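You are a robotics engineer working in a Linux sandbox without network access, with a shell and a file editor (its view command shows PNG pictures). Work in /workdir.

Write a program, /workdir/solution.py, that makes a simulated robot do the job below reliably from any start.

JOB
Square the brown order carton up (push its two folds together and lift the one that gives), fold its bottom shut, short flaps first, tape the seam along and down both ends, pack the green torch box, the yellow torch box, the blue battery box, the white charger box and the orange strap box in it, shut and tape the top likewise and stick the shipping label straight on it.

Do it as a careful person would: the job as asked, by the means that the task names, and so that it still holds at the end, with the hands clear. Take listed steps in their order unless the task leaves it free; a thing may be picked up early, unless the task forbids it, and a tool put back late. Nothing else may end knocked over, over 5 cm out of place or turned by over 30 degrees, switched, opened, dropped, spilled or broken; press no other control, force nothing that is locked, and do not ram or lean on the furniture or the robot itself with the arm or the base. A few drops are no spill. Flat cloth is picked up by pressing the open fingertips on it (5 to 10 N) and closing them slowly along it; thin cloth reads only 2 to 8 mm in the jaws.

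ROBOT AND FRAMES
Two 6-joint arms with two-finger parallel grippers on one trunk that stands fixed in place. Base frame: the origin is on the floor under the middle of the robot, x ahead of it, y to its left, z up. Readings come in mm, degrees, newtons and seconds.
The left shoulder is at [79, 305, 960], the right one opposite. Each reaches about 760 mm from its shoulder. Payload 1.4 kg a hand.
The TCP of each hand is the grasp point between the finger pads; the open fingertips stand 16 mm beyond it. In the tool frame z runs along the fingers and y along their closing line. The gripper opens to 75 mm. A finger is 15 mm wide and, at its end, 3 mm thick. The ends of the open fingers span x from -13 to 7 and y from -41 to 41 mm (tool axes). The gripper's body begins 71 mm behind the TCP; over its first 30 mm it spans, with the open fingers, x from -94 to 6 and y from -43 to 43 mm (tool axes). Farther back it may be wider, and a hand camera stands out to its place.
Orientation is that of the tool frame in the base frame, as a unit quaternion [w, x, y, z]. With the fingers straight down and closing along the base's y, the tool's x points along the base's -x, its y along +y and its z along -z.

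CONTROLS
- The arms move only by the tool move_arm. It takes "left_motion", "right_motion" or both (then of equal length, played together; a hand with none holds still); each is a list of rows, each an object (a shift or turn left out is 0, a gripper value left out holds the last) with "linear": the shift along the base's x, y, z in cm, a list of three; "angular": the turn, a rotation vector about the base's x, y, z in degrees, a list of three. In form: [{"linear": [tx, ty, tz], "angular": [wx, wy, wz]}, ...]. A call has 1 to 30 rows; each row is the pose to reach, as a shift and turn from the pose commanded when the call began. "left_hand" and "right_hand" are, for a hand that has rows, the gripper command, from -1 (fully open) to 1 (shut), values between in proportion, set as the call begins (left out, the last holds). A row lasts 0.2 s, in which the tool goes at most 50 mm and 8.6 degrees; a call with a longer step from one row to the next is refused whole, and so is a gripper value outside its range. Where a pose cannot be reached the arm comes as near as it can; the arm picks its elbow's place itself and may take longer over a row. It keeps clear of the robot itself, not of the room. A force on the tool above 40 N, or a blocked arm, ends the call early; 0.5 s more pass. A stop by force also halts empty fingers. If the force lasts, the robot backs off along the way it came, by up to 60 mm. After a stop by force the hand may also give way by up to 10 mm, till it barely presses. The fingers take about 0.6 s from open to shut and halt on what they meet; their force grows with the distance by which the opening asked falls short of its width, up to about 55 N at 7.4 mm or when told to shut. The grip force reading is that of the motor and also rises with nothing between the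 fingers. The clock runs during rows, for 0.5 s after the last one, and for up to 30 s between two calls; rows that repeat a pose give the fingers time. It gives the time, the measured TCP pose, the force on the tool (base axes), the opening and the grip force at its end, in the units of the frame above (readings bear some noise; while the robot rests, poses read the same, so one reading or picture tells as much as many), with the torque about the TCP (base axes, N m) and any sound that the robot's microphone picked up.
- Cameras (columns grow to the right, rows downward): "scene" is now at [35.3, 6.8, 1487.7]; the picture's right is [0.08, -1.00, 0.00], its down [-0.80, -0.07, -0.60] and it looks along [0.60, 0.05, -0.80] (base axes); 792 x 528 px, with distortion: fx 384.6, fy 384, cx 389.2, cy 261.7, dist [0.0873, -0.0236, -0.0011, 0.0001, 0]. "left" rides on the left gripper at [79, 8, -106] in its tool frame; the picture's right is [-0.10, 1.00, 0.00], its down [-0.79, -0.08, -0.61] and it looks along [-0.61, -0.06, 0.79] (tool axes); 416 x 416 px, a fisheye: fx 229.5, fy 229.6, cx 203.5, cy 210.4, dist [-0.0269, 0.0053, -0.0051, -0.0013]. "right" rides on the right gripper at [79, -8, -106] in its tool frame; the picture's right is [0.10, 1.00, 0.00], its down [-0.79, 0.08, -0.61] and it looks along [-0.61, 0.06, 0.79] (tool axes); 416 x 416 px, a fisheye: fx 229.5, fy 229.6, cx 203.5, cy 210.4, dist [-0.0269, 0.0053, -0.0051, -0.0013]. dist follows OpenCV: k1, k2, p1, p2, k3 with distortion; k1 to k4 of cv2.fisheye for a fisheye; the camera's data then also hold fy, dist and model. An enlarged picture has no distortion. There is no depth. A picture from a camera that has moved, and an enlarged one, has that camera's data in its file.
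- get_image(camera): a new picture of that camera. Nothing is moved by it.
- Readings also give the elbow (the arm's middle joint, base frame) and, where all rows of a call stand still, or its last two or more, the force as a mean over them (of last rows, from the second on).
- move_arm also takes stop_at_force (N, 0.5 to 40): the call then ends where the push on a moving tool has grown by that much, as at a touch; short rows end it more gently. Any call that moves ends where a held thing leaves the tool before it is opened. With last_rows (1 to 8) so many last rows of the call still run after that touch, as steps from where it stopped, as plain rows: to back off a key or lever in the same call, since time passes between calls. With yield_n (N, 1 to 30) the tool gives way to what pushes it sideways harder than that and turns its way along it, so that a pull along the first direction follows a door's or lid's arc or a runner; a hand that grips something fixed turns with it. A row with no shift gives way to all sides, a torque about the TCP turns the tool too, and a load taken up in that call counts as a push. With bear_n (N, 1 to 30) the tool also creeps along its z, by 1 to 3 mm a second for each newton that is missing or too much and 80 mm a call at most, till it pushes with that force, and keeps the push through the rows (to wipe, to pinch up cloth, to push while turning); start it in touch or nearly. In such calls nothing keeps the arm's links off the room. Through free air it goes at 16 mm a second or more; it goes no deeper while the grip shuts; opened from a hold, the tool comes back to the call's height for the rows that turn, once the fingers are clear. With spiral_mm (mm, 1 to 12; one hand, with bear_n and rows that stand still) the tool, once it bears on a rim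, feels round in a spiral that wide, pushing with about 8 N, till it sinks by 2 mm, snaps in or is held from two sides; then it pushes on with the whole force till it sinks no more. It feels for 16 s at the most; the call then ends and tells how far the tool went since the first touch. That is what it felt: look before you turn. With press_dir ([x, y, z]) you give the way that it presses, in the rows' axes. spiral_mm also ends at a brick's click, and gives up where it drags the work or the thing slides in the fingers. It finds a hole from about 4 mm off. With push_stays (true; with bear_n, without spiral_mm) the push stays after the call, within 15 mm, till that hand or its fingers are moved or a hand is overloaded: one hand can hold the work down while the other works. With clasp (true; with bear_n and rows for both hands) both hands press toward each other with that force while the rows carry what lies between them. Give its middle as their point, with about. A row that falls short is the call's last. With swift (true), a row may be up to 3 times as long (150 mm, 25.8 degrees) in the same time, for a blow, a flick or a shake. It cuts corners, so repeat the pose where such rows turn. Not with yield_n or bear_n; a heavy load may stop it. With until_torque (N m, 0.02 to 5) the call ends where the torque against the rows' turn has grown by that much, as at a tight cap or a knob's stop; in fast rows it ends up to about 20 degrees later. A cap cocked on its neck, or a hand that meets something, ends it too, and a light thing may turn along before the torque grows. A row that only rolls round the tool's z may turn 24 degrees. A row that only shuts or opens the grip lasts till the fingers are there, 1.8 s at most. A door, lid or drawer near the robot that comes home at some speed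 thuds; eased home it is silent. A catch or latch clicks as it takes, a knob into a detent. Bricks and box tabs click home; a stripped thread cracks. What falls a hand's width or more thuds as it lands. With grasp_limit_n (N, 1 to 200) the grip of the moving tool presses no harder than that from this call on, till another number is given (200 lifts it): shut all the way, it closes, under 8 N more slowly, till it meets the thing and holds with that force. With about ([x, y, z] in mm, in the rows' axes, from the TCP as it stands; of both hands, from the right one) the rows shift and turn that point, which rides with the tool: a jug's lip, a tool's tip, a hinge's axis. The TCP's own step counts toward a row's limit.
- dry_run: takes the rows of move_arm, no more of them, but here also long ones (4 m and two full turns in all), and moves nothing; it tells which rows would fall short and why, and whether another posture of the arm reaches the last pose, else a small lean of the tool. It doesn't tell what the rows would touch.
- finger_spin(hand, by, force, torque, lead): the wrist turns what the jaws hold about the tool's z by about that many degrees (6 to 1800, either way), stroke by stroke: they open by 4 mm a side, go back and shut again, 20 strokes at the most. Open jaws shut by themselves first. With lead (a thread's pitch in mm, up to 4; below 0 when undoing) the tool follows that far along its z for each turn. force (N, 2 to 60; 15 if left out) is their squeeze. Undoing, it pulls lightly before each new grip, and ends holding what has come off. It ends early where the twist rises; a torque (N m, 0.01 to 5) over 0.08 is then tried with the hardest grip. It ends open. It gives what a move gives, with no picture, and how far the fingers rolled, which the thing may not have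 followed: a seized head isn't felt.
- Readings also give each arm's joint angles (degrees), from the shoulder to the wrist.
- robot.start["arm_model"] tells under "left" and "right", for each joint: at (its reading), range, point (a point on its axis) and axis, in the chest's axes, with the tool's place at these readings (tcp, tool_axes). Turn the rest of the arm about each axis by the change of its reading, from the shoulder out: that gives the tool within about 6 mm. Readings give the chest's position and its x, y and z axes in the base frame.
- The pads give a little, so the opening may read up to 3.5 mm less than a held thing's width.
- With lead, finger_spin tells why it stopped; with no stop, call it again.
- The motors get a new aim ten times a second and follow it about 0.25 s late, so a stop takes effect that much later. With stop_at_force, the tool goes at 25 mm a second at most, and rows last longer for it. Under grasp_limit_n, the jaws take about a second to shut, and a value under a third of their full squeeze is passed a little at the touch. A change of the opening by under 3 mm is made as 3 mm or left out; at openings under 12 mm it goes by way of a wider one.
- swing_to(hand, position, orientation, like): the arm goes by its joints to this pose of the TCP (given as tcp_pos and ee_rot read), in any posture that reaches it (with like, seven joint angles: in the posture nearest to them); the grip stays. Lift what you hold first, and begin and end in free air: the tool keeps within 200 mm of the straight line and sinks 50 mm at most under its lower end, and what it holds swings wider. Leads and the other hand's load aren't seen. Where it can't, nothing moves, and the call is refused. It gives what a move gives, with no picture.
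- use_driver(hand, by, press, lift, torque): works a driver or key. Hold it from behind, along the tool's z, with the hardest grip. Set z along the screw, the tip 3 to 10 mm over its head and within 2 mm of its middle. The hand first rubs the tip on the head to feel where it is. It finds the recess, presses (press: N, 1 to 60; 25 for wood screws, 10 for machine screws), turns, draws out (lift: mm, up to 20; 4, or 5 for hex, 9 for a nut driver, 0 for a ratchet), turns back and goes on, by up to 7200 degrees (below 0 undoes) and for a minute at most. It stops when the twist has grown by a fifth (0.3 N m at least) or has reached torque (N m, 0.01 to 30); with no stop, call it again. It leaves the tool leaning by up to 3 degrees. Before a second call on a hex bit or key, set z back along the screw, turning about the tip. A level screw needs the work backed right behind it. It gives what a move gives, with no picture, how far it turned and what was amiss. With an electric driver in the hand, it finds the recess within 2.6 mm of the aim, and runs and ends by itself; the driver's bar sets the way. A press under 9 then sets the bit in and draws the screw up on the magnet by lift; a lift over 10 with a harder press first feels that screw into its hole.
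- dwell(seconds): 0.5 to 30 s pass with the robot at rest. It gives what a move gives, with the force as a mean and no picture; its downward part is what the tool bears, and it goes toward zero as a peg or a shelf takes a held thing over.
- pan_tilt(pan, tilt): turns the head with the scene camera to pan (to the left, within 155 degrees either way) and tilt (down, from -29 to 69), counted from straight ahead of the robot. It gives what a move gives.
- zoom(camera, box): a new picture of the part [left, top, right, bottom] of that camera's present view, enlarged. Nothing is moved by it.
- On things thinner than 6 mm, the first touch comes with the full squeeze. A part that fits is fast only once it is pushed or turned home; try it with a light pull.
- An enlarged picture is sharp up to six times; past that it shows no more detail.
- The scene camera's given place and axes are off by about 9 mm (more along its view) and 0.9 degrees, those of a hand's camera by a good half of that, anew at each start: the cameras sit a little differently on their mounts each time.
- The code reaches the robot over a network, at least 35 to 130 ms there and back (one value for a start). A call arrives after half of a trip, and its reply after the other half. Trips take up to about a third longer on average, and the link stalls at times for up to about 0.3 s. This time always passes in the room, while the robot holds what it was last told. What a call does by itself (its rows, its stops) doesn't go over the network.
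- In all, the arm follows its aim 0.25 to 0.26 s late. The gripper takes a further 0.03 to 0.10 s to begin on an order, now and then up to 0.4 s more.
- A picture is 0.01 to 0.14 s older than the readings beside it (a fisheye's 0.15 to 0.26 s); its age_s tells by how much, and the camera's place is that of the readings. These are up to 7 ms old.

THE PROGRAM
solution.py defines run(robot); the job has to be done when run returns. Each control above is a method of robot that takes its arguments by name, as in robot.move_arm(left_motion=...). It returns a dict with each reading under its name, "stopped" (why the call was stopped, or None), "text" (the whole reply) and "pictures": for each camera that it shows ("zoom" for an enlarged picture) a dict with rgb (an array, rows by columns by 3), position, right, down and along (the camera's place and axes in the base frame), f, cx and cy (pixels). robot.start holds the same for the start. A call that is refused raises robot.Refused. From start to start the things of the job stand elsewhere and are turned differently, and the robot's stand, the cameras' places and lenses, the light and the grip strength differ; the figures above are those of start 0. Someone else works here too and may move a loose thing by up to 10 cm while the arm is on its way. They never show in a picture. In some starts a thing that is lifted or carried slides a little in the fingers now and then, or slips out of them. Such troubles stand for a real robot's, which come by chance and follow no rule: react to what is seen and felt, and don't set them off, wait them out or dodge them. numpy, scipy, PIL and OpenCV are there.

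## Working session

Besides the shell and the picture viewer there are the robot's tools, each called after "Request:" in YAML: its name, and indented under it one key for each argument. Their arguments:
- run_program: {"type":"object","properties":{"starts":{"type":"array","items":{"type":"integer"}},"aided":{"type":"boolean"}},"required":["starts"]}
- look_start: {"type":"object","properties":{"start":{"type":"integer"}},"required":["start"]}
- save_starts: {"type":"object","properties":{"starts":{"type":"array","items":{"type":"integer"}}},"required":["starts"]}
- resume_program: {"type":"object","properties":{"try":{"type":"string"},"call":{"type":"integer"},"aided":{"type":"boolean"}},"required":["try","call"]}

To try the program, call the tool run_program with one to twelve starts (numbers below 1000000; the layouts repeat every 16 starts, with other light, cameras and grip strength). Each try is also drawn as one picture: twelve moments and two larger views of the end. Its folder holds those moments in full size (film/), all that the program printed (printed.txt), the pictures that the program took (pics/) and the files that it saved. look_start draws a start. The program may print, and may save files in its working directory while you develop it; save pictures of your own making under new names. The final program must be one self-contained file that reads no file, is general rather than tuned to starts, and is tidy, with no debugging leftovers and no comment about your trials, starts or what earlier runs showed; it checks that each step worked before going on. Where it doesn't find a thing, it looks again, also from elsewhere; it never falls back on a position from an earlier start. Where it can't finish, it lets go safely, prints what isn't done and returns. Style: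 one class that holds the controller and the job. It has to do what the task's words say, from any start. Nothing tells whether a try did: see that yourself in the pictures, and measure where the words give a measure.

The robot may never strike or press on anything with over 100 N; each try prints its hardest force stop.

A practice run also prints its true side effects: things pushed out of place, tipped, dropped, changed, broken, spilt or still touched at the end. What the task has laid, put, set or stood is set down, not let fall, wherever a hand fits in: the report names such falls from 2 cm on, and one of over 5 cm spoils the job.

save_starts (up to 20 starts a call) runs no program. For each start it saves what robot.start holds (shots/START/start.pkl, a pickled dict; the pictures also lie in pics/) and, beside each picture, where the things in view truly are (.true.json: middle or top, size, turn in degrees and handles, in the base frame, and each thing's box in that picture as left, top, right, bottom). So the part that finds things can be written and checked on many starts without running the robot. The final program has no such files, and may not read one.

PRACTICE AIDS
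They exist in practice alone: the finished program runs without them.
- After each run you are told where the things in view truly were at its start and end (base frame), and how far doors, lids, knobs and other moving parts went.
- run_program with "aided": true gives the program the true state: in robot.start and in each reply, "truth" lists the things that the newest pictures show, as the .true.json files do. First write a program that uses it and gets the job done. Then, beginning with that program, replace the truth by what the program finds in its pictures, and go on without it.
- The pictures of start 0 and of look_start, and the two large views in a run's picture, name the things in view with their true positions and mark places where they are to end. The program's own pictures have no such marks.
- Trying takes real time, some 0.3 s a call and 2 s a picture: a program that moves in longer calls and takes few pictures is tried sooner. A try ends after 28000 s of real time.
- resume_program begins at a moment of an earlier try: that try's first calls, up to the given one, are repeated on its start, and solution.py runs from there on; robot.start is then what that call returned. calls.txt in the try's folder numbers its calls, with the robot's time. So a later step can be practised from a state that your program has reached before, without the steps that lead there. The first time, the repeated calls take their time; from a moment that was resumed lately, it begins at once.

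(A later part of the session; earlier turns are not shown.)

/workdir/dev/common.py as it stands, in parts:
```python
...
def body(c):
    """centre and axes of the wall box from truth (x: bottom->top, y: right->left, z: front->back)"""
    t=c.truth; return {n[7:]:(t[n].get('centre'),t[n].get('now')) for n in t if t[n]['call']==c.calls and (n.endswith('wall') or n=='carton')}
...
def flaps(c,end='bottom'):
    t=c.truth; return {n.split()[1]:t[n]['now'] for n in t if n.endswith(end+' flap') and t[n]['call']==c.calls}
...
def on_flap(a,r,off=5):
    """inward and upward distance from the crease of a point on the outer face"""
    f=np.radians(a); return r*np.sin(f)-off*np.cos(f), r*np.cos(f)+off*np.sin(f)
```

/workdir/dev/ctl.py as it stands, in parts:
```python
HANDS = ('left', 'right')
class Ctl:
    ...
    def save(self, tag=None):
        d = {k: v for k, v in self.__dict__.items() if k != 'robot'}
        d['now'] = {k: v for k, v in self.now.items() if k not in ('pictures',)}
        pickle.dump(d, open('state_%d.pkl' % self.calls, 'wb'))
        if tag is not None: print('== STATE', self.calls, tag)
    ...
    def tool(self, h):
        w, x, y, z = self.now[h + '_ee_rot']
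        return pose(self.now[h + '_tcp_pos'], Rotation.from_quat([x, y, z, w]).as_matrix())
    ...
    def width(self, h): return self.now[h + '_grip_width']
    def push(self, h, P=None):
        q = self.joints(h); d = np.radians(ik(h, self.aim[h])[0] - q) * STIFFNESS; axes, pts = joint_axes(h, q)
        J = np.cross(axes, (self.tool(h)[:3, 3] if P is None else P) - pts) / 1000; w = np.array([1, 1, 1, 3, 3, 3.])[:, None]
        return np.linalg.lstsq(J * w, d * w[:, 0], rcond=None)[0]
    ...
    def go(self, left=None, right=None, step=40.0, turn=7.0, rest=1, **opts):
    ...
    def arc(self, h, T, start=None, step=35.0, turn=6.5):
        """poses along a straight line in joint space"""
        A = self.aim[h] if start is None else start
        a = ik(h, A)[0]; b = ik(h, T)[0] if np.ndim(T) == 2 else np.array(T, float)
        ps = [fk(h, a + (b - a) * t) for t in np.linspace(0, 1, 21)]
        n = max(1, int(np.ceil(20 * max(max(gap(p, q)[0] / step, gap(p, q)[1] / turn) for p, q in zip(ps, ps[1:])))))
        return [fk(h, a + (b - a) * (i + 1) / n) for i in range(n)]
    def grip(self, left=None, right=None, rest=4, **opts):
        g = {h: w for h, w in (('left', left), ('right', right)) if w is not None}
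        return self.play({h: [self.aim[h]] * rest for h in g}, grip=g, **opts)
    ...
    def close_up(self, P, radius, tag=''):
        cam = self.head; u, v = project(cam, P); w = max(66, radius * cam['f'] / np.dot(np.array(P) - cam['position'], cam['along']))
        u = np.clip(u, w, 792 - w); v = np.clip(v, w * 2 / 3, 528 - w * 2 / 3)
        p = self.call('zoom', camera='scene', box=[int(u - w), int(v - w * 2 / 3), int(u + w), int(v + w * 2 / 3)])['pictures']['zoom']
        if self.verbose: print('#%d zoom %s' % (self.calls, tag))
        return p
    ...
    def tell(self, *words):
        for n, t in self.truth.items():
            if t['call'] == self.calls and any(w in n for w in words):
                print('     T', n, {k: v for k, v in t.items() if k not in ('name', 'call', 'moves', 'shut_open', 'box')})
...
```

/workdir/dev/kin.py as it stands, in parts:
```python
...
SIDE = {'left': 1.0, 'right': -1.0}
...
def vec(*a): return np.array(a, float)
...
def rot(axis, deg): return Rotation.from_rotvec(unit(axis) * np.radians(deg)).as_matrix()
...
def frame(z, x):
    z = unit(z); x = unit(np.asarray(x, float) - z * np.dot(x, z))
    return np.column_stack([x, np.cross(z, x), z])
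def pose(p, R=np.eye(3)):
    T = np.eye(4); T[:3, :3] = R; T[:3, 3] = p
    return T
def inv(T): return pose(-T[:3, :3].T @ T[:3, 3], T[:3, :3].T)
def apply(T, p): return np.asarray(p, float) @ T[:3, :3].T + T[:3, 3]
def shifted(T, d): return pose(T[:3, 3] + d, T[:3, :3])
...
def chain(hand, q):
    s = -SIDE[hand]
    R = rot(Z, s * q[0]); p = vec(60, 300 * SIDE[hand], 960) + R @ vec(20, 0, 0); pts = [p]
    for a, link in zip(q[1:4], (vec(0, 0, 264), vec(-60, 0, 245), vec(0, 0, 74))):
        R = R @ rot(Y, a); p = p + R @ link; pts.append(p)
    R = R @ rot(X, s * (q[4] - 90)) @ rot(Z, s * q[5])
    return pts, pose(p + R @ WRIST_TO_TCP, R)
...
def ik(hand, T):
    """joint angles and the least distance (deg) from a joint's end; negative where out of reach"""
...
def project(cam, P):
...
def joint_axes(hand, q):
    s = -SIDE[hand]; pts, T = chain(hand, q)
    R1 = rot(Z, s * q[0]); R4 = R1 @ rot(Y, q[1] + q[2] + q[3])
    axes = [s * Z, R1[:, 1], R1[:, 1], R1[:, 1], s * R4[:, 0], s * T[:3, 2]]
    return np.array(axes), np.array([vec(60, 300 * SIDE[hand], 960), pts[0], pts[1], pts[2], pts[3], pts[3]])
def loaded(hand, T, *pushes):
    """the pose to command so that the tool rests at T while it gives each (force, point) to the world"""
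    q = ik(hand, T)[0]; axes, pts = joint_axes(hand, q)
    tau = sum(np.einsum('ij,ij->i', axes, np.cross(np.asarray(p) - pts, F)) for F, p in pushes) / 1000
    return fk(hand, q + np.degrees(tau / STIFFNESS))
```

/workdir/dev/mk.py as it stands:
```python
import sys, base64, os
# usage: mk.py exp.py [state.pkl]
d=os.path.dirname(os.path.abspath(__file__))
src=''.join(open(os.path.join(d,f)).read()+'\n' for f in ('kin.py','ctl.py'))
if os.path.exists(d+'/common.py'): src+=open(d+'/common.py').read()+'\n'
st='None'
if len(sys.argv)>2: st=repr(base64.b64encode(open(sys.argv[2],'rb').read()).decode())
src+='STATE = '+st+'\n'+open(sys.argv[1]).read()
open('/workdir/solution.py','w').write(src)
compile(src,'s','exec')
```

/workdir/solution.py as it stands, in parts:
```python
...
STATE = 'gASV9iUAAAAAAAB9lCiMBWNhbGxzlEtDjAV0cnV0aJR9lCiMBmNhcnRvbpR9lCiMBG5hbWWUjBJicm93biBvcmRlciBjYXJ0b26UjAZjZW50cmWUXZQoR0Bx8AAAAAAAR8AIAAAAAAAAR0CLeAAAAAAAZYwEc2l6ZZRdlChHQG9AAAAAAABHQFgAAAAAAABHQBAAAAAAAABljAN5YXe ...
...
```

View /workdir/tmp/s.png

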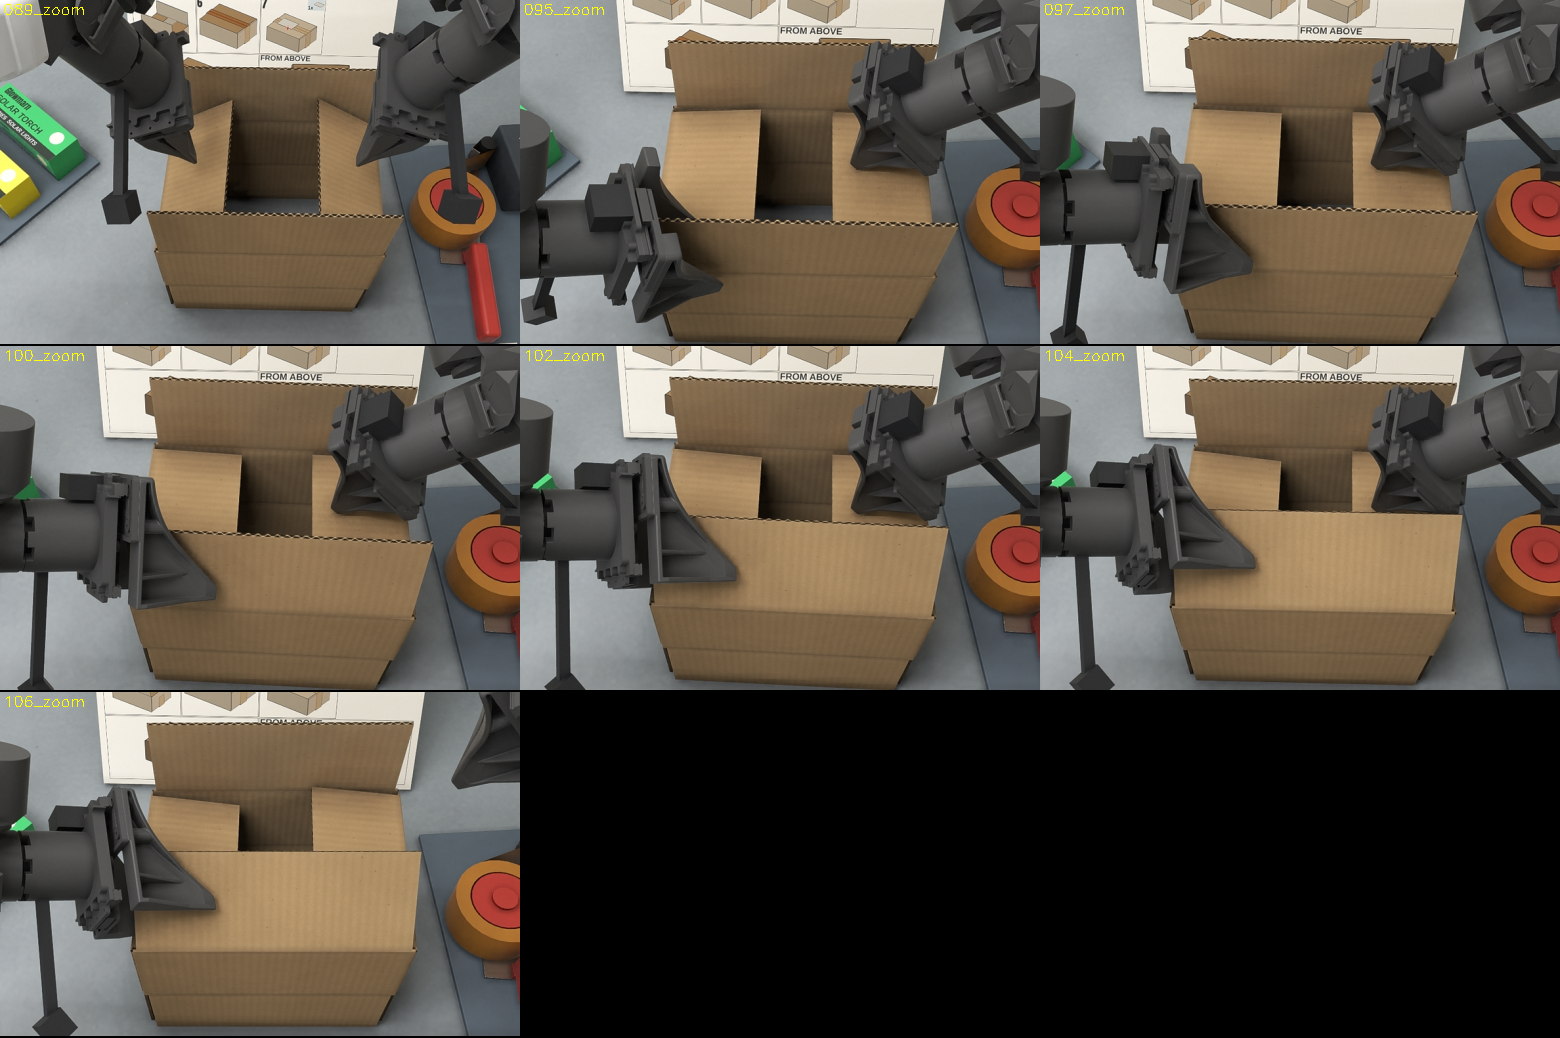

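Request:
resume_program:
  try: "040_start9"
  call: 67
  aided: true

```text
start 9: the program ran to its end; ended at 150 s after 31 calls; force stops 0; side effects: od carton front bottom is still touched; picture: runs/044_start9/film.png
truly, at the start (base frame, mm): brown order carton middle [399.0, 126.0, 742.0], turned -87.0 degrees; green torch box middle [551.0, 375.0, 776.0], turned -128.0 degrees; brown order carton inside top [357.0, 124.0, 833.0], turned -87.0 degrees; yellow torch box middle [480.0, 431.0, 776.0], turned -128.0 degrees; blue battery box middle [450.0, 521.0, 759.0], turned -128.0 degrees; white charger box middle [385.0, 440.0, 765.0], turned -128.0 degrees; orange strap box middle [363.0, 524.0, 760.0], turned -128.0 degrees; shipping label middle [488.0, -412.0, 823.0], turned -83.0 degrees; brown order carton back bottom flap middle [314.0, -58.0, 752.0], turned to 0.0 degrees (shut 90.0, open 0.0); brown order carton front bottom flap middle [305.0, 122.0, 742.0], turned to 0.0 degrees (shut 90.0, open 0.0); brown order carton back wall middle [407.0, -54.0, 752.0], turned to 178.0 degrees (shut 90.0, open 0.0); brown order carton left bottom flap middle [308.0, 157.0, 749.0], turned to 0.0 degrees (shut 90.0, open 0.0); order board middle [457.0, 449.0, 744.0], turned -128.0 degrees; brown order carton left wall middle [397.0, 161.0, 749.0], turned to 2.0 degrees (shut 90.0, open 0.0); brown order carton back top flap middle [501.0, -49.0, 752.0], turned to 0.0 degrees (shut 90.0, open 0.0); brown order carton left top flap middle [487.0, 165.0, 749.0], turned to 0.0 degrees (shut 90.0, open 0.0)
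truly, at the end (base frame, mm): brown order carton middle [381.0, 18.0, 880.0], turned -99.0 degrees; green torch box middle [551.0, 375.0, 776.0], turned -128.0 degrees; brown order carton inside top [472.0, 4.0, 921.0], turned -99.0 degrees; yellow torch box middle [480.0, 431.0, 776.0], turned -128.0 degrees; blue battery box middle [450.0, 521.0, 759.0], turned -128.0 degrees; white charger box middle [385.0, 440.0, 765.0], turned -128.0 degrees; orange strap box middle [363.0, 524.0, 760.0], turned -128.0 degrees; shipping label middle [488.0, -412.0, 823.0], turned -83.0 degrees; brown order carton front bottom flap middle [396.0, 16.0, 971.0], turned to 19.8 degrees (shut 90.0, open 0.0); brown order carton right bottom flap middle [458.0, -73.0, 925.0], turned to 88.3 degrees (shut 90.0, open 0.0); brown order carton left bottom flap middle [487.0, 88.0, 933.0], turned to 77.5 degrees (shut 90.0, open 0.0); brown order carton front top flap middle [379.0, 18.0, 786.0], turned to -1.4 degrees (shut 90.0, open 0.0); brown order carton right wall middle [452.0, -118.0, 879.0], turned to 92.0 degrees (shut 90.0, open 0.0); brown order carton left wall middle [492.0, 132.0, 879.0], turned to 92.0 degrees (shut 90.0, open 0.0); brown order carton left top flap middle [492.0, 132.0, 789.0], turned to -0.0 degrees (shut 90.0, open 0.0); brown order carton back bottom flap middle [564.0, -4.0, 973.0], turned to -1.0 degrees (shut 90.0, open 0.0)
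truly, parts that move: brown order carton back bottom flap turns from 90 (shut) to 0 (open) degrees: 0 at the start, -2.1 to 0 on the way, -1 at the end; brown order carton front bottom flap turns from 90 (shut) to 0 (open) degrees: 0 at the start, -0.9 to 41.4 on the way, 19.8 at the end; brown order carton back wall turns from 90 (shut) to 0 (open) degrees: 178 at the start, 88.3 to 178 on the way, 88.3 at the end; brown order carton left bottom flap turns from 90 (shut) to 0 (open) degrees: 0 at the start, 0 to 96.9 on the way, 77.5 at the end; brown order carton left wall turns from 90 (shut) to 0 (open) degrees: 2 at the start, 2 to 92 on the way, 92 at the end; brown order carton back top flap turns from 90 (shut) to 0 (open) degrees: 0 at the start, 0 to 0 on the way, 0 at the end; brown order carton left top flap turns from 90 (shut) to 0 (open) degrees: 0 at the start, 0 to 0 on the way, -0 at the end; brown order carton right bottom flap turns from 90 (shut) to 0 (open) degrees: 57.8 at the start, 57.8 to 91.9 on the way, 88.3 at the end
>> 72 flat [('back', -1.5), ('front', 0.6), ('left', 85.4), ('right', 90.3)] ([375.0, 124.0, 879.0], 87.9) ([471.0, -3.0, 879.0], 92.1) [ 2.2 -7.7 -9.2] [ 0.3  0.5 -4.4]
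>> 74 30 [('back', -1.4), ('front', 7.3), ('left', 91.5), ('right', 90.5)] ([379.0, 123.0, 879.0], 88.4) ([474.0, -3.0, 879.0], 91.6) [ 0.4 -2.4 -5. ] [ 0.3  0.6 -4.3]
>> 76 50 [('back', -1.4), ('front', 14.8), ('left', 92.4), ('right', 90.8)] ([388.0, 124.0, 879.0], 87.9) ([484.0, -3.0, 878.0], 92.1) [ 0.7 -0.4 -4.1] [ 0.4  0.6 -4.3]
>> 78 65 [('back', -1.4), ('front', 27.5), ('left', 94.6), ('right', 91.2)] ([388.0, 124.0, 879.0], 87.9) ([484.0, -3.0, 878.0], 92.1) [ 0.9  0.9 -4.2] [ 0.4  0.6 -4.3]
>> 80 80 [('back', -1.4), ('front', 38.3), ('left', 96.5), ('right', 91.9)] ([384.0, 123.0, 881.0], 88.3) ([480.0, -3.0, 879.0], 91.7) [ 1.9  1.6 -5.5] [-0.8  0.7 -3.8]
>> 82 right off [('back', -1.4), ('front', 39.4), ('left', 96.9), ('right', 84.0)] ([384.0, 123.0, 881.0], 87.8) None [ 1.2  2.4 -5.2] [ 0.4  0.6 -1.2]
>> 86 far 45 [('back', -1.5), ('front', 39.8), ('left', 96.8), ('right', 84.1)] ([390.0, 133.0, 879.0], 87.8) ([504.0, 22.0, 879.0], 92.2) [-0.   0.9 -4.5] [-0.3  0.5 -0.6]
>> 88 far 90 [('back', -1.3), ('front', 41.4), ('left', 96.8), ('right', 84.7)] ([385.0, 131.0, 879.0], 87.8) ([497.0, 17.0, 879.0], 92.2) [ 1.2  0.  -5. ] [-1.9  2.  -4.9]
>> 90 out [('back', -1.3), ('front', 18.3), ('left', 85.6), ('right', 86.8)] ([383.0, 133.0, 879.0], 88.9) ([495.0, 23.0, 879.0], 91.1) [ 0.5 -1.8 -0.3] [-0.6  1.9 -4.8]
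>> 94 near 45 [('back', -1.3), ('front', 20.6), ('left', 78.6), ('right', 87.9)] ([443.0, 138.0, 879.0], 91.7) ([536.0, 15.0, 878.0], 88.3) [ 4.6 -2.  -6.7] [-0.6  1.7 -4.4]
>> 96 near 90 [('back', -1.0), ('front', 19.8), ('left', 77.4), ('right', 88.3)] ([479.0, 130.0, 879.0], 92.0) None [ 2.2  0.3 -6.6] [-1.3  1.9 -4.4]
>> 98 held [('back', -1.0), ('front', 19.8), ('left', 77.5), ('right', 88.3)] ([492.0, 132.0, 879.0], 92.0) None [ 1.2 -0.3 -5. ] [-0.   0.4 -0.1]
```

```bash
cd /workdir && cat > dev/geo.py <<'E'
# dev-only dense collision model
def _hand_points(w):
    P=[]; L=[]
    def add(name,p): p=np.array(p,float).reshape(-1,3); P.append(p); L.extend([name]*len(p))
    for s in (1,-1):
        for z in np.arange(16,-68,-4.0):
            back=np.interp(z,[-68,-55,-38,16],[-93,-93,-50,-5]); t=np.interp(z,[-68,-55,-15,16],[24,24,6,3])
            xs=np.linspace(back,7,max(3,int((7-back)/5)))
            add('tip' if z>0 else 'finger',[[x,s*(w/2+y),z] for x in xs for y in (0,t)])
    def box(name,lo,hi,st=6):
        g=[np.linspace(a,b,max(2,int((b-a)/st)+1)) for a,b in zip(lo,hi)]; p=np.stack(np.meshgrid(*g,indexing='ij'),-1).reshape(-1,3)
        add(name,p[((p==lo)|(p==hi)).any(1)])
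    box('rail',[-94,-43,-95],[6,43,-71]); box('camera',[70,-23,-133],[100,23,-103]); box('bracket',[-16,-12,-124],[70,12,-112]); box('cube',[-105,-15,-128],[-72,15,-98])
    add('motor',[[-44+30*np.cos(a),30*np.sin(a),z] for a in np.arange(0,6.28,0.25) for z in np.arange(-95,-200,-7)])
    return np.vstack(P),np.array(L)
_HP={}
def hand_cloud(h,T,w):
    k=int(round(w))
    if k not in _HP: _HP[k]=_hand_points(k)
    P,L=_HP[k]; P=apply(T,P); q=ik(h,T)[0]; pts,_=chain(h,q); ax,_=joint_axes(h,q)
    ring=np.array([[np.cos(a),np.sin(a)] for a in np.arange(0,6.28,0.4)])
    def tube(a,b,r):
        F=frame(b-a,[0.3,0.5,0.8]); return np.vstack([a+(b-a)*t+r*ring@F[:,:2].T for t in np.linspace(0,1,max(2,int(np.linalg.norm(b-a)/10)))])
    j5=tube(pts[3]-ax[4]*95*(-SIDE[h]),pts[3]+ax[4]*30*(-SIDE[h]),32); link=tube(pts[2],pts[3],35); j4=tube(pts[2]-ax[3]*40,pts[2]+ax[3]*40,35); fore=tube(pts[1],pts[2],45)
    ex=[('j5',j5),('link',link),('j4',j4),('fore',fore)]
    return np.vstack([P]+[p for _,p in ex]),np.concatenate([L]+[[n]*len(p) for n,p in ex])
def box_dist(P,T,half):
    d=np.abs(apply(inv(T),P))-half
    return np.linalg.norm(np.maximum(d,0),axis=1)+np.minimum(d.max(1),0)
def carton_boxes(C,near=0,far=0,left=0,right=0,height=186):
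    """C at the crease plane"""
    o={'body':(C@pose([0,0,-height/2]),vec(92,127,height/2))}
    for n,a,turn,d,half in (('near',near,0,90,123),('far',far,180,90,123),('left',left,-90,125,87),('right',right,90,125,87)):
        if a is None: continue
        o[n]=(C@pose([0,0,0],rot(Z,turn))@pose([-d,0,2 if half>100 else 0],rot(Y,a))@pose([0,0,45]),vec(2,half,45))
    return o
def clearance(h,T,w,obs,skip=()):
    P,L=hand_cloud(h,T,w); out=[]
    for n,(B,half) in obs.items():
        d=box_dist(P,B,half)
        for a,b in skip:
            if b==n: d=np.where(L==a,999,d)
        i=d.argmin(); out.append((round(float(d[i])),str(L[i]),n))
    i=P[:,2].argmin(); out.append((round(float(P[i,2]-740)),str(L[i]),'table'))
    return sorted(out)
E
cat > dev/all.py <<'E'
exec(''.join(open('/workdir/dev/%s.py'%n).read()+'\n' for n in ('kin','ctl','common','geo','util') if n!='util'))
E
cat > tmp/s2.py <<'E'
exec(open('/workdir/dev/all.py').read())
import glob
# overlay model on a picture to verify
st=pickle.load(open('/workdir/runs/043_start9/state_73.pkl','rb'))
sys_path=None
def load(path):
    c=json.load(open(path[:-4]+'.json')); c={k:(np.array(v) if isinstance(v,list) else v) for k,v in c.items()}
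    c['rgb']=cv2.imread(path); return c
ims=[]
for n,pic in ((72,'095'),(80,'104')):
    st=pickle.load(open('/workdir/runs/043_start9/state_%d.pkl'%n,'rb')); c=Ctl.__new__(Ctl); c.__dict__.update(st)
    cam=load('/workdir/runs/043_start9/pics/%s_zoom.png'%pic); im=cam['rgb'].copy()
    for h in HANDS:
        P,L=hand_cloud(h,c.tool(h),c.width(h))
        for (u,v),l in zip(project(cam,P),L): cv2.circle(im,(int(u),int(v)),0,{'j5':(0,0,255),'camera':(0,255,255),'cube':(255,0,255),'motor':(255,128,0)}.get(l,(0,255,0)),-1)
    ims.append(im)
cv2.imwrite('/workdir/tmp/s.png',np.hstack(ims))
E
python3 tmp/s2.py
```

```text
(no output)
```

View /workdir/tmp/s.png

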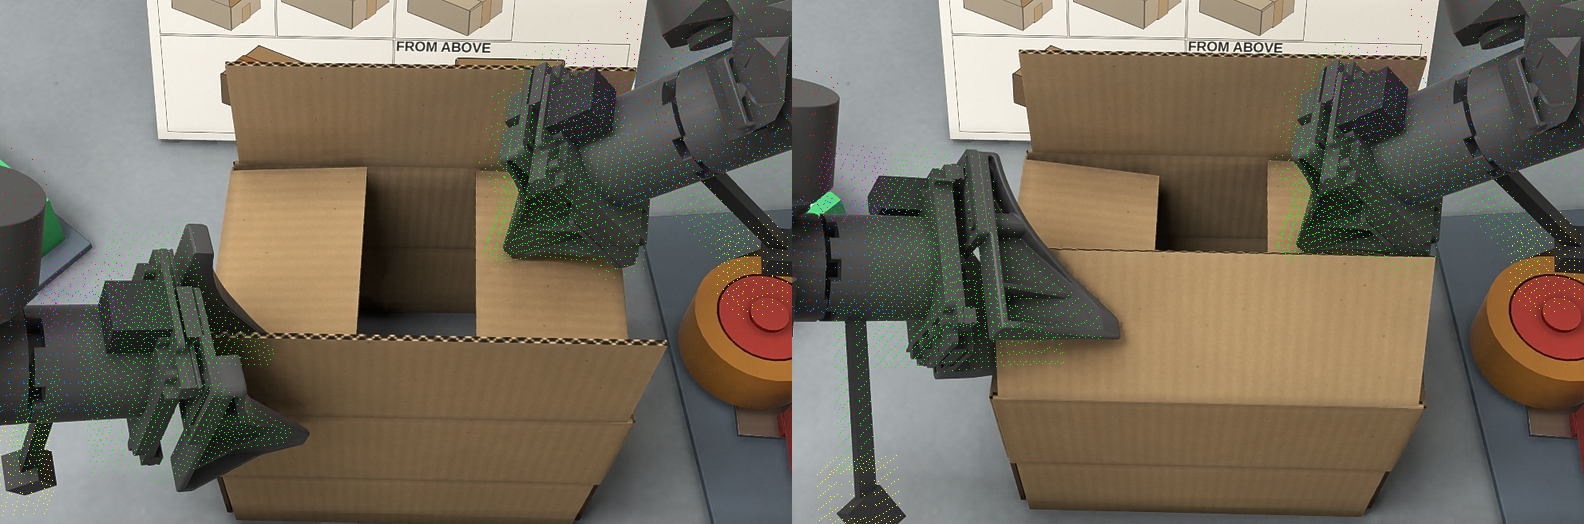

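```bash
cd /workdir && cat >> dev/common.py <<'E'
def end_pose(h,C,tip,psi,chi=10,rho=0,across=0):
    """hand pointing in over the carton's end; tip is the point `across` mm from the jaws' middle toward the far side"""
    s=SIDE[h]; R=rot(Z,s*chi)@rot(X,s*psi)@rot(Y,rho)@frame(-s*Y,-Z)
    return C@pose(tip-R@vec(5,np.sign(R[0,1])*across,16),R)
def normal(a,inward): return inward*np.cos(np.radians(a))-Z*np.sin(np.radians(a))
class Shut:
    def __init__(s,C): s.C=C; s.R=C[:3,:3]
    def hold(s,a,F=0):
        u,v=on_flap(a,70); tip=vec(25,u-125,v)
        return loaded('right',end_pose('right',s.C,tip,np.interp(a,[0,60],[25,45])),(s.R@normal(a,Y)*F,apply(s.C,tip)))
    def strad(s,a,F=0,rho=0,G=0,w=50,x=-62):
        u,v=on_flap(a,50); tip=vec(x,125-u,v); T=end_pose('left',s.C,tip,15+rho/8,13,rho,w/2+2)
        return loaded('left',T,(s.R@normal(a,-Y)*F,apply(s.C,tip)),(s.R@normal(rho/2,X)*G,apply(T,[-5,-w/2,10])))
    def near(s,a,F=0,off=8):
        u,v=on_flap(a,70,off); tip=vec(u-90,-65,v)
        return loaded('right',end_pose('right',s.C,tip,45),(s.R@normal(a,X)*F,apply(s.C,tip)))
    def far(s,a,F=0,G=0,y=70):
        u,v=on_flap(a,64,7); tip=vec(90-u,y,v); T=end_pose('left',s.C,tip,np.interp(a,[0,60],[25,40]),np.interp(a,[0,60],[8,0]),0,25)
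        return loaded('left',T,(s.R@normal(a,-X)*F,apply(s.C,tip)),(-Z*G,apply(s.C,tip-50*X)))
E
cat > tmp/s3.py <<'E'
exec(open('/workdir/dev/all.py').read())
for xc,zc in ((380,927),(450,927),(450,837)):
    C=pose([xc,10,zc]); S=Shut(C); print(xc,zc)
    def chk(tag,h,T,w,*a): print('  ',tag,'%3.0f'%ik(h,T)[1],clearance(h,T,w,carton_boxes(C,*a,height=zc-740))[:4])
    if zc==927 and xc==450:
        print([round(ik('left',S.far(a))[1]) for a in (-20,0,45,90)]); continue
    for a in (-20,0,45,92): chk('L%d'%a,'left',S.strad(a),50,0,0,max(a,0),0)
    chk('L roll','left',S.strad(92,rho=40,x=-50),50,15,0,92,0); chk('L roll','left',S.strad(92,rho=80,w=32,x=-50),32,50,0,92,0)
    for a in (-20,0,45,92): chk('R%d'%a,'right',S.hold(a),0,0 if a<90 else 55,0,0,max(a,0))
    for a in (50,90): chk('N%d'%a,'right',S.near(a),0,a,0 if a<90 else 60,90,90)
    for a in (-20,0,45,90): chk('F%d'%a,'left',S.far(a),50,90,max(a,0),90,90)
E
python3 tmp/s3.py
```

```text
380 927
   L-20  16 [(17, 'tip', 'left'), (22, 'tip', 'near'), (48, 'tip', 'body'), (150, 'tip', 'far')]
   L0  19 [(0, 'tip', 'left'), (20, 'tip', 'near'), (48, 'tip', 'body'), (149, 'tip', 'far')]
   L45  22 [(2, 'tip', 'left'), (17, 'finger', 'near'), (37, 'tip', 'body'), (145, 'finger', 'far')]
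   L92  16 [(1, 'tip', 'body'), (1, 'tip', 'left'), (13, 'finger', 'near'), (129, 'camera', 'table')]
   L roll  31 [(-2, 'finger', 'near'), (1, 'tip', 'body'), (1, 'tip', 'left'), (72, 'finger', 'far')]
   L roll  32 [(-2, 'tip', 'near'), (2, 'tip', 'body'), (2, 'tip', 'left'), (61, 'finger', 'far')]
   R-20  26 [(22, 'tip', 'right'), (65, 'tip', 'far'), (68, 'tip', 'body'), (112, 'rail', 'near')]
   R0  28 [(-2, 'tip', 'right'), (59, 'tip', 'far'), (68, 'tip', 'body'), (96, 'rail', 'near')]
   R45  47 [(2, 'tip', 'right'), (46, 'rail', 'far'), (52, 'tip', 'body'), (63, 'rail', 'near')]
   R92  53 [(1, 'tip', 'body'), (2, 'tip', 'right'), (7, 'finger', 'near'), (26, 'rail', 'far')]
   N50  49 [(2, 'tip', 'near'), (48, 'tip', 'right'), (50, 'tip', 'body'), (100, 'rail', 'far')]
   N90  54 [(3, 'tip', 'near'), (5, 'tip', 'right'), (7, 'tip', 'body'), (20, 'finger', 'far')]
   F-20  29 [(18, 'tip', 'far'), (54, 'tip', 'left'), (56, 'tip', 'body'), (84, 'tip', 'near')]
   F0  30 [(-2, 'finger', 'far'), (60, 'tip', 'left'), (62, 'tip', 'body'), (73, 'tip', 'near')]
   F45  38 [(2, 'tip', 'far'), (45, 'tip', 'near'), (47, 'tip', 'left'), (49, 'tip', 'body')]
   F90  42 [(1, 'tip', 'far'), (1, 'tip', 'near'), (3, 'tip', 'left'), (5, 'tip', 'body')]
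450 927
[28, 29, 32, 39]
450 837
   L-20  16 [(17, 'tip', 'left'), (22, 'tip', 'near'), (48, 'tip', 'body'), (81, 'camera', 'table')]
   L0  19 [(0, 'tip', 'left'), (20, 'tip', 'near'), (48, 'tip', 'body'), (86, 'camera', 'table')]
   L45  25 [(2, 'tip', 'left'), (17, 'finger', 'near'), (37, 'tip', 'body'), (75, 'camera', 'table')]
   L92  24 [(1, 'tip', 'body'), (1, 'tip', 'left'), (13, 'finger', 'near'), (39, 'camera', 'table')]
   L roll  29 [(-2, 'finger', 'near'), (1, 'tip', 'body'), (1, 'tip', 'left'), (72, 'finger', 'far')]
   L roll  31 [(-2, 'tip', 'near'), (2, 'tip', 'body'), (2, 'tip', 'left'), (61, 'finger', 'far')]
   R-20  26 [(22, 'tip', 'right'), (65, 'tip', 'far'), (68, 'tip', 'body'), (112, 'rail', 'near')]
   R0  27 [(-2, 'tip', 'right'), (59, 'tip', 'far'), (68, 'tip', 'body'), (96, 'rail', 'near')]
   R45  45 [(2, 'tip', 'right'), (46, 'rail', 'far'), (52, 'tip', 'body'), (63, 'rail', 'near')]
   R92  51 [(1, 'tip', 'body'), (2, 'tip', 'right'), (7, 'finger', 'near'), (26, 'rail', 'far')]
   N50  52 [(2, 'tip', 'near'), (48, 'tip', 'right'), (50, 'tip', 'body'), (100, 'rail', 'far')]
   N90  52 [(3, 'tip', 'near'), (5, 'tip', 'right'), (7, 'tip', 'body'), (20, 'finger', 'far')]
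   F-20  28 [(18, 'tip', 'far'), (54, 'tip', 'left'), (56, 'tip', 'body'), (84, 'tip', 'near')]
   F0  29 [(-2, 'finger', 'far'), (60, 'tip', 'left'), (62, 'tip', 'body'), (73, 'tip', 'near')]
   F45  37 [(2, 'tip', 'far'), (45, 'tip', 'near'), (47, 'tip', 'left'), (49, 'tip', 'body')]
   F90  41 [(1, 'tip', 'far'), (1, 'tip', 'near'), (3, 'tip', 'left'), (5, 'tip', 'body')]
```

```bash
cd /workdir && python3 - <<'E'
import pickle,glob
for f in ('runs/044_start9/state_98.pkl','runs/012_start8/state_12.pkl'):
    st=pickle.load(open(f,'rb'))
    for n,t in st['truth'].items():
        if not n.startswith('carton'): print(n,{k:v for k,v in t.items() if k not in('name','box')})
E
```

```text
green torch box {'centre': [551.0, 375.0, 776.0], 'size': [172.0, 56.0, 56.0], 'yaw': -128.0, 'tilt': 0, 'foot_top_z': [748.0, 804.0], 'call': 98}
yellow torch box {'centre': [480.0, 431.0, 776.0], 'size': [172.0, 56.0, 56.0], 'yaw': -128.0, 'tilt': 0, 'foot_top_z': [748.0, 804.0], 'call': 98}
blue battery box {'centre': [450.0, 521.0, 759.0], 'size': [72.0, 40.0, 22.0], 'yaw': -128.0, 'tilt': 0, 'foot_top_z': [748.0, 770.0], 'call': 98}
white charger box {'centre': [385.0, 440.0, 765.0], 'size': [70.0, 40.0, 34.0], 'yaw': -128.0, 'tilt': 0, 'foot_top_z': [748.0, 782.0], 'call': 98}
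orange strap box {'centre': [363.0, 524.0, 760.0], 'size': [66.0, 36.0, 24.0], 'yaw': -128.0, 'tilt': 0, 'foot_top_z': [748.0, 772.0], 'call': 98}
shipping label {'centre': [488.0, -412.0, 823.0], 'size': [76.0, 114.0, 0.0], 'yaw': -83.0, 'tilt': 0, 'foot_top_z': [822.0, 824.0], 'call': 98}
order board {'centre': [457.0, 449.0, 744.0], 'size': [210.0, 320.0, 8.0], 'yaw': -128.0, 'tilt': 0, 'foot_top_z': [740.0, 748.0], 'call': 2}
packing tools board {'centre': [416.0, -350.0, 744.0], 'size': [270.0, 340.0, 8.0], 'yaw': -83.0, 'tilt': 0, 'foot_top_z': [740.0, 748.0], 'call': 34}
label feeder {'centre': [514.0, -409.0, 785.0], 'size': [120.0, 118.0, 75.0], 'yaw': -83.0, 'tilt': 0, 'foot_top_z': [748.0, 823.0], 'call': 2}
red tape gun {'centre': [405.0, -278.0, 777.0], 'size': [307.0, 125.0, 58.0], 'yaw': -1.0, 'tilt': 0, 'foot_top_z': [748.0, 806.0], 'handles': [[311.0, -293.0, 777.0]], 'call': 49}
green torch box {'centre': [645.0, 503.0, 776.0], 'size': [172.0, 56.0, 56.0], 'yaw': -95.0, 'tilt': 0, 'foot_top_z': [748.0, 804.0], 'call': 12}
yellow torch box {'centre': [555.0, 511.0, 776.0], 'size': [172.0, 56.0, 56.0], 'yaw': -95.0, 'tilt': 0, 'foot_top_z': [748.0, 804.0], 'call': 12}
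blue battery box {'centre': [480.0, 570.0, 759.0], 'size': [72.0, 40.0, 22.0], 'yaw': -95.0, 'tilt': 0, 'foot_top_z': [748.0, 770.0], 'call': 12}
white charger box {'centre': [471.0, 467.0, 765.0], 'size': [70.0, 40.0, 34.0], 'yaw': -95.0, 'tilt': 0, 'foot_top_z': [748.0, 782.0], 'call': 12}
orange strap box {'centre': [405.0, 525.0, 760.0], 'size': [66.0, 36.0, 24.0], 'yaw': -95.0, 'tilt': 0, 'foot_top_z': [748.0, 772.0], 'call': 12}
shipping label {'centre': [470.0, -363.0, 823.0], 'size': [76.0, 114.0, 0.0], 'yaw': -90.0, 'tilt': 0, 'foot_top_z': [822.0, 824.0], 'call': 12}
red tape gun {'centre': [389.0, -220.0, 879.0], 'size': [307.0, 125.0, 58.0], 'yaw': -5.0, 'tilt': 6, 'foot_top_z': [833.0, 924.0], 'handles': [[295.0, -229.0, 888.0]], 'call': 12}
packing tools board {'centre': [405.0, -293.0, 744.0], 'size': [270.0, 340.0, 8.0], 'yaw': -90.0, 'tilt': 0, 'foot_top_z': [740.0, 748.0], 'call': 12}
label feeder {'centre': [496.0, -363.0, 785.0], 'size': [120.0, 118.0, 75.0], 'yaw': -90.0, 'tilt': 0, 'foot_top_z': [748.0, 823.0], 'call': 12}
order board {'centre': [525.0, 514.0, 744.0], 'size': [210.0, 320.0, 8.0], 'yaw': -95.0, 'tilt': 0, 'foot_top_z': [740.0, 748.0], 'call': 5}
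```

```bash
cd /workdir && sed -i 's/tip=vec(25,u-125,v)/tip=vec(30,u-125,v)/' dev/common.py && cat >> dev/common.py <<'E'
def shut(c,C,see):
    S=Shut(C); Y_=C[:3,1]
    c.go(left=c.arc('left',shifted(S.strad(-20),Y_*45+Z*10)),right=c.arc('right',shifted(S.hold(-20),-Y_*20)),grip={'left':50,'right':0})
    c.go(left=[S.strad(a,F) for a,F in ((-20,0),(0,0),(25,2),(50,4),(75,5),(93,5.5))],right=[S.hold(a,F) for a,F in ((-20,0),(0,0),(25,2),(50,4),(75,4),(95,4.5))],step=12); see('flat')
    c.go(left=[S.strad(93,5.5,0,x=-52)]+[S.strad(93,5.5,rho,G,x=-50) for rho,G in ((30,1),(50,2.5),(65,4),(80,5))],step=10,turn=5); see('rolled')
    c.go(left=S.strad(93,5.5,80,5,34,-50),grip={'left':34},step=3,rest=3); see('closed')
    c.go(right=[S.hold(80),shifted(S.hold(80),Z*70),shifted(S.near(45),Z*30),S.near(45,0)],step=20)
    c.go(right=[S.near(55,3),S.near(64,4)],step=8); see('taken')
    out=S.strad(93,0,80,0,34,-50)
    c.go(left=[out,shifted(out,-out[:3,2]*75)],step=12); see('out')
    c.go(right=[S.near(78,4.5),S.near(90,7)],step=10); see('near')
    c.go(left=c.arc('left',S.far(-8,y=175)),grip={'left':50})
    c.go(left=[S.far(-8)]+[S.far(a,F,G) for a,F,G in ((5,0,0),(25,2.5,0),(45,4.5,0),(70,4.5,0),(85,5,0),(90,7,7))],step=12); see('far')
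    c.go(right=[S.near(90),shifted(S.near(90),Z*70-Y_*60)],step=20); see('held')
NORMAL=pose([-52,-17,-6],rot(Y,-15)@frame(-Z,-X))
def reverse(g=-20): return pose([-52,-17,-6],rot(Y,g)@frame(-Z,X))
def gun_truth(c):
    g=c.truth['red tape gun']; return pose(g['centre'],rot(Z,g['yaw']))
def take(c,T,w=60):
    c.go(right=c.arc('right',shifted(T,Z*80)),grip={'right':w})
    c.go(right=shifted(T,Z*35),rest=2); e=shifted(T,Z*35)[:3,3]-c.tool('right')[:3,3]
    c.go(right=shifted(T,e),step=15,rest=2); c.grip(right=0,rest=5)
def carried(G,H): return loaded('right',G@H,(Z*4.5,apply(G,[12,0,0])))
E
cat > dev/e19.py <<'E'
def run(robot):
    c=Ctl(robot,STATE); c.verbose=False
    C=pose([379,-3,927],rot(Z,2)); RC=C[:3,:3]
    def see(t):
        c.close_up(vec(380,0,950),240); b=body(c); print('>>',c.calls,t,sorted(flaps(c).items()),b.get('left wall'),b.get('carton'),c.push('left'),c.push('right'))
    c.go(left=shifted(c.aim['left'],vec(0,90,50)),right=shifted(c.aim['right'],vec(0,-90,40)))
    shut(c,C,see)
    G=gun_truth(c); B=pose([416,-350,777],rot(Z,7))
    take(c,G@NORMAL); G2=B@pose([-85,-30,0],rot(Z,-90))
    c.go(right=[carried(shifted(G,Z*70),NORMAL)],step=15); c.go(right=[carried(shifted(G2,Z*70),NORMAL)])
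    c.go(right=[carried(shifted(G2,Z*10),NORMAL),shifted(G2@NORMAL,-Z*2)],step=10,rest=2); c.grip(right=60)
    c.go(right=shifted(c.aim['right'],Z*90)); c.close_up(G2[:3,3],250); print(G2[:3,3]); c.tell('gun')
    g=c.truth['red tape gun']; yaw=g['yaw'] if g['yaw']<0 else g['yaw']-180
    G=pose(g['centre'],rot(Z,yaw)); H=reverse()
    take(c,G@H); c.close_up(G[:3,3],250); c.tell('gun'); print(c.width('right'))
    c.go(right=carried(shifted(G,Z*120),H),step=15); c.close_up(G[:3,3],250); c.tell('gun')
    c.save(); print(c.calls)
E
python3 dev/mk.py dev/e19.py runs/040_start9/state_67.pkl
```

```text
(no output)
```

Request:
resume_program:
  try: "040_start9"
  call: 67
  aided: true

```text
start 9: the program ran to its end; ended at 171 s after 37 calls; force stops 2, the hardest at 40 N; side effects: od gun is still touched; picture: runs/045_start9/film.png
truly, at the start (base frame, mm): brown order carton middle [399.0, 126.0, 742.0], turned -87.0 degrees; green torch box middle [551.0, 375.0, 776.0], turned -128.0 degrees; brown order carton inside top [357.0, 124.0, 833.0], turned -87.0 degrees; yellow torch box middle [480.0, 431.0, 776.0], turned -128.0 degrees; blue battery box middle [450.0, 521.0, 759.0], turned -128.0 degrees; white charger box middle [385.0, 440.0, 765.0], turned -128.0 degrees; orange strap box middle [363.0, 524.0, 760.0], turned -128.0 degrees; shipping label middle [488.0, -412.0, 823.0], turned -83.0 degrees; brown order carton back bottom flap middle [314.0, -58.0, 752.0], turned to 0.0 degrees (shut 90.0, open 0.0); brown order carton front bottom flap middle [305.0, 122.0, 742.0], turned to 0.0 degrees (shut 90.0, open 0.0); brown order carton back wall middle [407.0, -54.0, 752.0], turned to 178.0 degrees (shut 90.0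, open 0.0); brown order carton left bottom flap middle [308.0, 157.0, 749.0], turned to 0.0 degrees (shut 90.0, open 0.0); order board middle [457.0, 449.0, 744.0], turned -128.0 degrees; brown order carton left wall middle [397.0, 161.0, 749.0], turned to 2.0 degrees (shut 90.0, open 0.0); brown order carton back top flap middle [501.0, -49.0, 752.0], turned to 0.0 degrees (shut 90.0, open 0.0); brown order carton left top flap middle [487.0, 165.0, 749.0], turned to 0.0 degrees (shut 90.0, open 0.0)
truly, at the end (base frame, mm): brown order carton middle [460.0, 16.0, 925.0], turned -69.0 degrees; green torch box middle [551.0, 375.0, 776.0], turned -128.0 degrees; yellow torch box middle [480.0, 431.0, 776.0], turned -128.0 degrees; blue battery box middle [450.0, 521.0, 759.0], turned -128.0 degrees; white charger box middle [385.0, 440.0, 765.0], turned -128.0 degrees; orange strap box middle [363.0, 524.0, 760.0], turned -128.0 degrees; shipping label middle [489.0, -412.0, 823.0], turned -83.0 degrees; red tape gun middle [423.0, -268.0, 778.0], turned 6.0 degrees; brown order carton front top flap middle [372.0, -18.0, 924.0], turned to 1.5 degrees (shut 90.0, open 0.0); brown order carton right top flap middle [423.0, -137.0, 834.0], turned to 1.1 degrees (shut 90.0, open 0.0); packing tools board middle [416.0, -350.0, 744.0], turned -83.0 degrees; brown order carton right wall middle [507.0, -106.0, 833.0], turned to 87.6 degrees (shut 90.0, open 0.0); brown order carton front bottom flap middle [547.0, 50.0, 925.0], turned to 0.3 degrees (shut 90.0, open 0.0); brown order carton left wall middle [415.0, 131.0, 833.0], turned to 87.6 degrees (shut 90.0, open 0.0); brown order carton left top flap middle [332.0, 98.0, 833.0], turned to 1.4 degrees (shut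 90.0, open 0.0); label feeder middle [514.0, -409.0, 785.0], turned -83.0 degrees
truly, parts that move: brown order carton back bottom flap turns from 90 (shut) to 0 (open) degrees: 0 at the start, -1.5 to 0 on the way, -1.3 at the end; brown order carton front bottom flap turns from 90 (shut) to 0 (open) degrees: 0 at the start, -3.1 to 40 on the way, 0.3 at the end; brown order carton back wall turns from 90 (shut) to 0 (open) degrees: 178 at the start, 90.6 to 178 on the way, 90.6 at the end; brown order carton left bottom flap turns from 90 (shut) to 0 (open) degrees: 0 at the start, 0 to 100.5 on the way, 57.7 at the end; brown order carton left wall turns from 90 (shut) to 0 (open) degrees: 2 at the start, 2 to 93.1 on the way, 87.6 at the end; brown order carton back top flap turns from 90 (shut) to 0 (open) degrees: 0 at the start, 0 to 1 on the way, 1 at the end; brown order carton left top flap turns from 90 (shut) to 0 (open) degrees: 0 at the start, -2 to 1.4 on the way, 1.4 at the end; brown order carton right bottom flap turns from 90 (shut) to 0 (open) degrees: 57.8 at the start, 55.9 to 95.7 on the way, 55.9 at the end
its limit at 40 N (the readings are from after the stop); the commanded pose is now the measured one
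#91  r p [ 411.4 -283.9  817.3] e [0. 0. 0.] F [ 0.3 -0.1  0.9] P [ 0.3  0.1 -0.5] w 0.0 q [  1  12 138  -4  88   4]
   ! ['stops so far: 2, the hardest at 40 N']
   ! ['stops so far: 2, the hardest at 40 N']
   ! ['stops so far: 2, the hardest at 40 N']
   ! ['stops so far: 2, the hardest at 40 N']
   ! ['stops so far: 2, the hardest at 40 N']
[ 335.3 -390.1  777. ]
     T red tape gun {'centre': [424.0, -268.0, 777.0], 'size': [307.0, 125.0, 58.0], 'yaw': 6.0, 'tilt': 0, 'foot_top_z': [748.0, 806.0], 'handles': [[333.0, -295.0, 777.0]]}
   margin right -19.28714521923044
   ! ['right hand out of reach, approached as far as the arm can: row 11 (row 11: joint 4 at its end (1 is at the shoulder); short by 4.0 mm and 2.0 degrees)', 'stops so far: 2, the hardest at 40 N']
   STOPPED None
#98  r p [ 446.5 -280.4  869.9] e [0. 0. 0.] F [-3.6  0.3  0.4] P [-0.  -0.1 -0.1] w 60.2 q [ 2 56 52 87 94 22]
   margin right -14.452923540561017
   ! ['right hand out of reach, approached as far as the arm can: row 2 (row 2: joint 4 at its end (1 is at the shoulder); short by 19.0 mm and 7.0 degrees)', 'stops so far: 2, the hardest at 40 N']
   STOPPED None
#99  r p [ 450.9 -271.7  852.5] e [0. 0. 0.] F [-1.8 -0.2 -0.6] P [-0.1 -0.  -0.2] w 60.2 q [ 3 60 49 87 93 17]
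   margin right -22.313184945078547
   ! ['right hand out of reach, approached as far as the arm can: row 4 (row 4: joint 4 at its end (1 is at the shoulder); short by 8.0 mm and 1.0 degrees)', 'stops so far: 2, the hardest at 40 N']
   STOPPED None
#100  r p [ 462.8 -256.1  821. ] e [0. 0. 0.] F [ 0.7 -1.1  5.9] P [ 0.  -0.   0.1] w 60.2 q [ 6 69 39 90 91 12]
   ! ['stops so far: 2, the hardest at 40 N']
     T red tape gun {'centre': [423.0, -268.0, 778.0], 'size': [307.0, 125.0, 58.0], 'yaw': 5.0, 'tilt': 3, 'foot_top_z': [746.0, 810.0], 'handles': [[331.0, -294.0, 779.0]]}
27.1
   margin right -27.452137405729843
   ! ['right hand out of reach, approached as far as the arm can: row 1 (row 1: joint 4 at its end (1 is at the shoulder); short by 7.0 mm and 1.0 degrees)', 'stops so far: 2, the hardest at 40 N']
   STOPPED None
#103  r p [ 463.  -253.1  821. ] e [0. 0. 0.] F [ 3.3 -0.4  3.7] P [-0.  0. -0.] w 27.1 q [ 6 68 40 88 90 11]
     T red tape gun {'centre': [423.0, -268.0, 778.0], 'size': [307.0, 125.0, 58.0], 'yaw': 6.0, 'tilt': 2, 'foot_top_z': [746.0, 809.0], 'handles': [[331.0, -295.0, 779.0]]}
104
```

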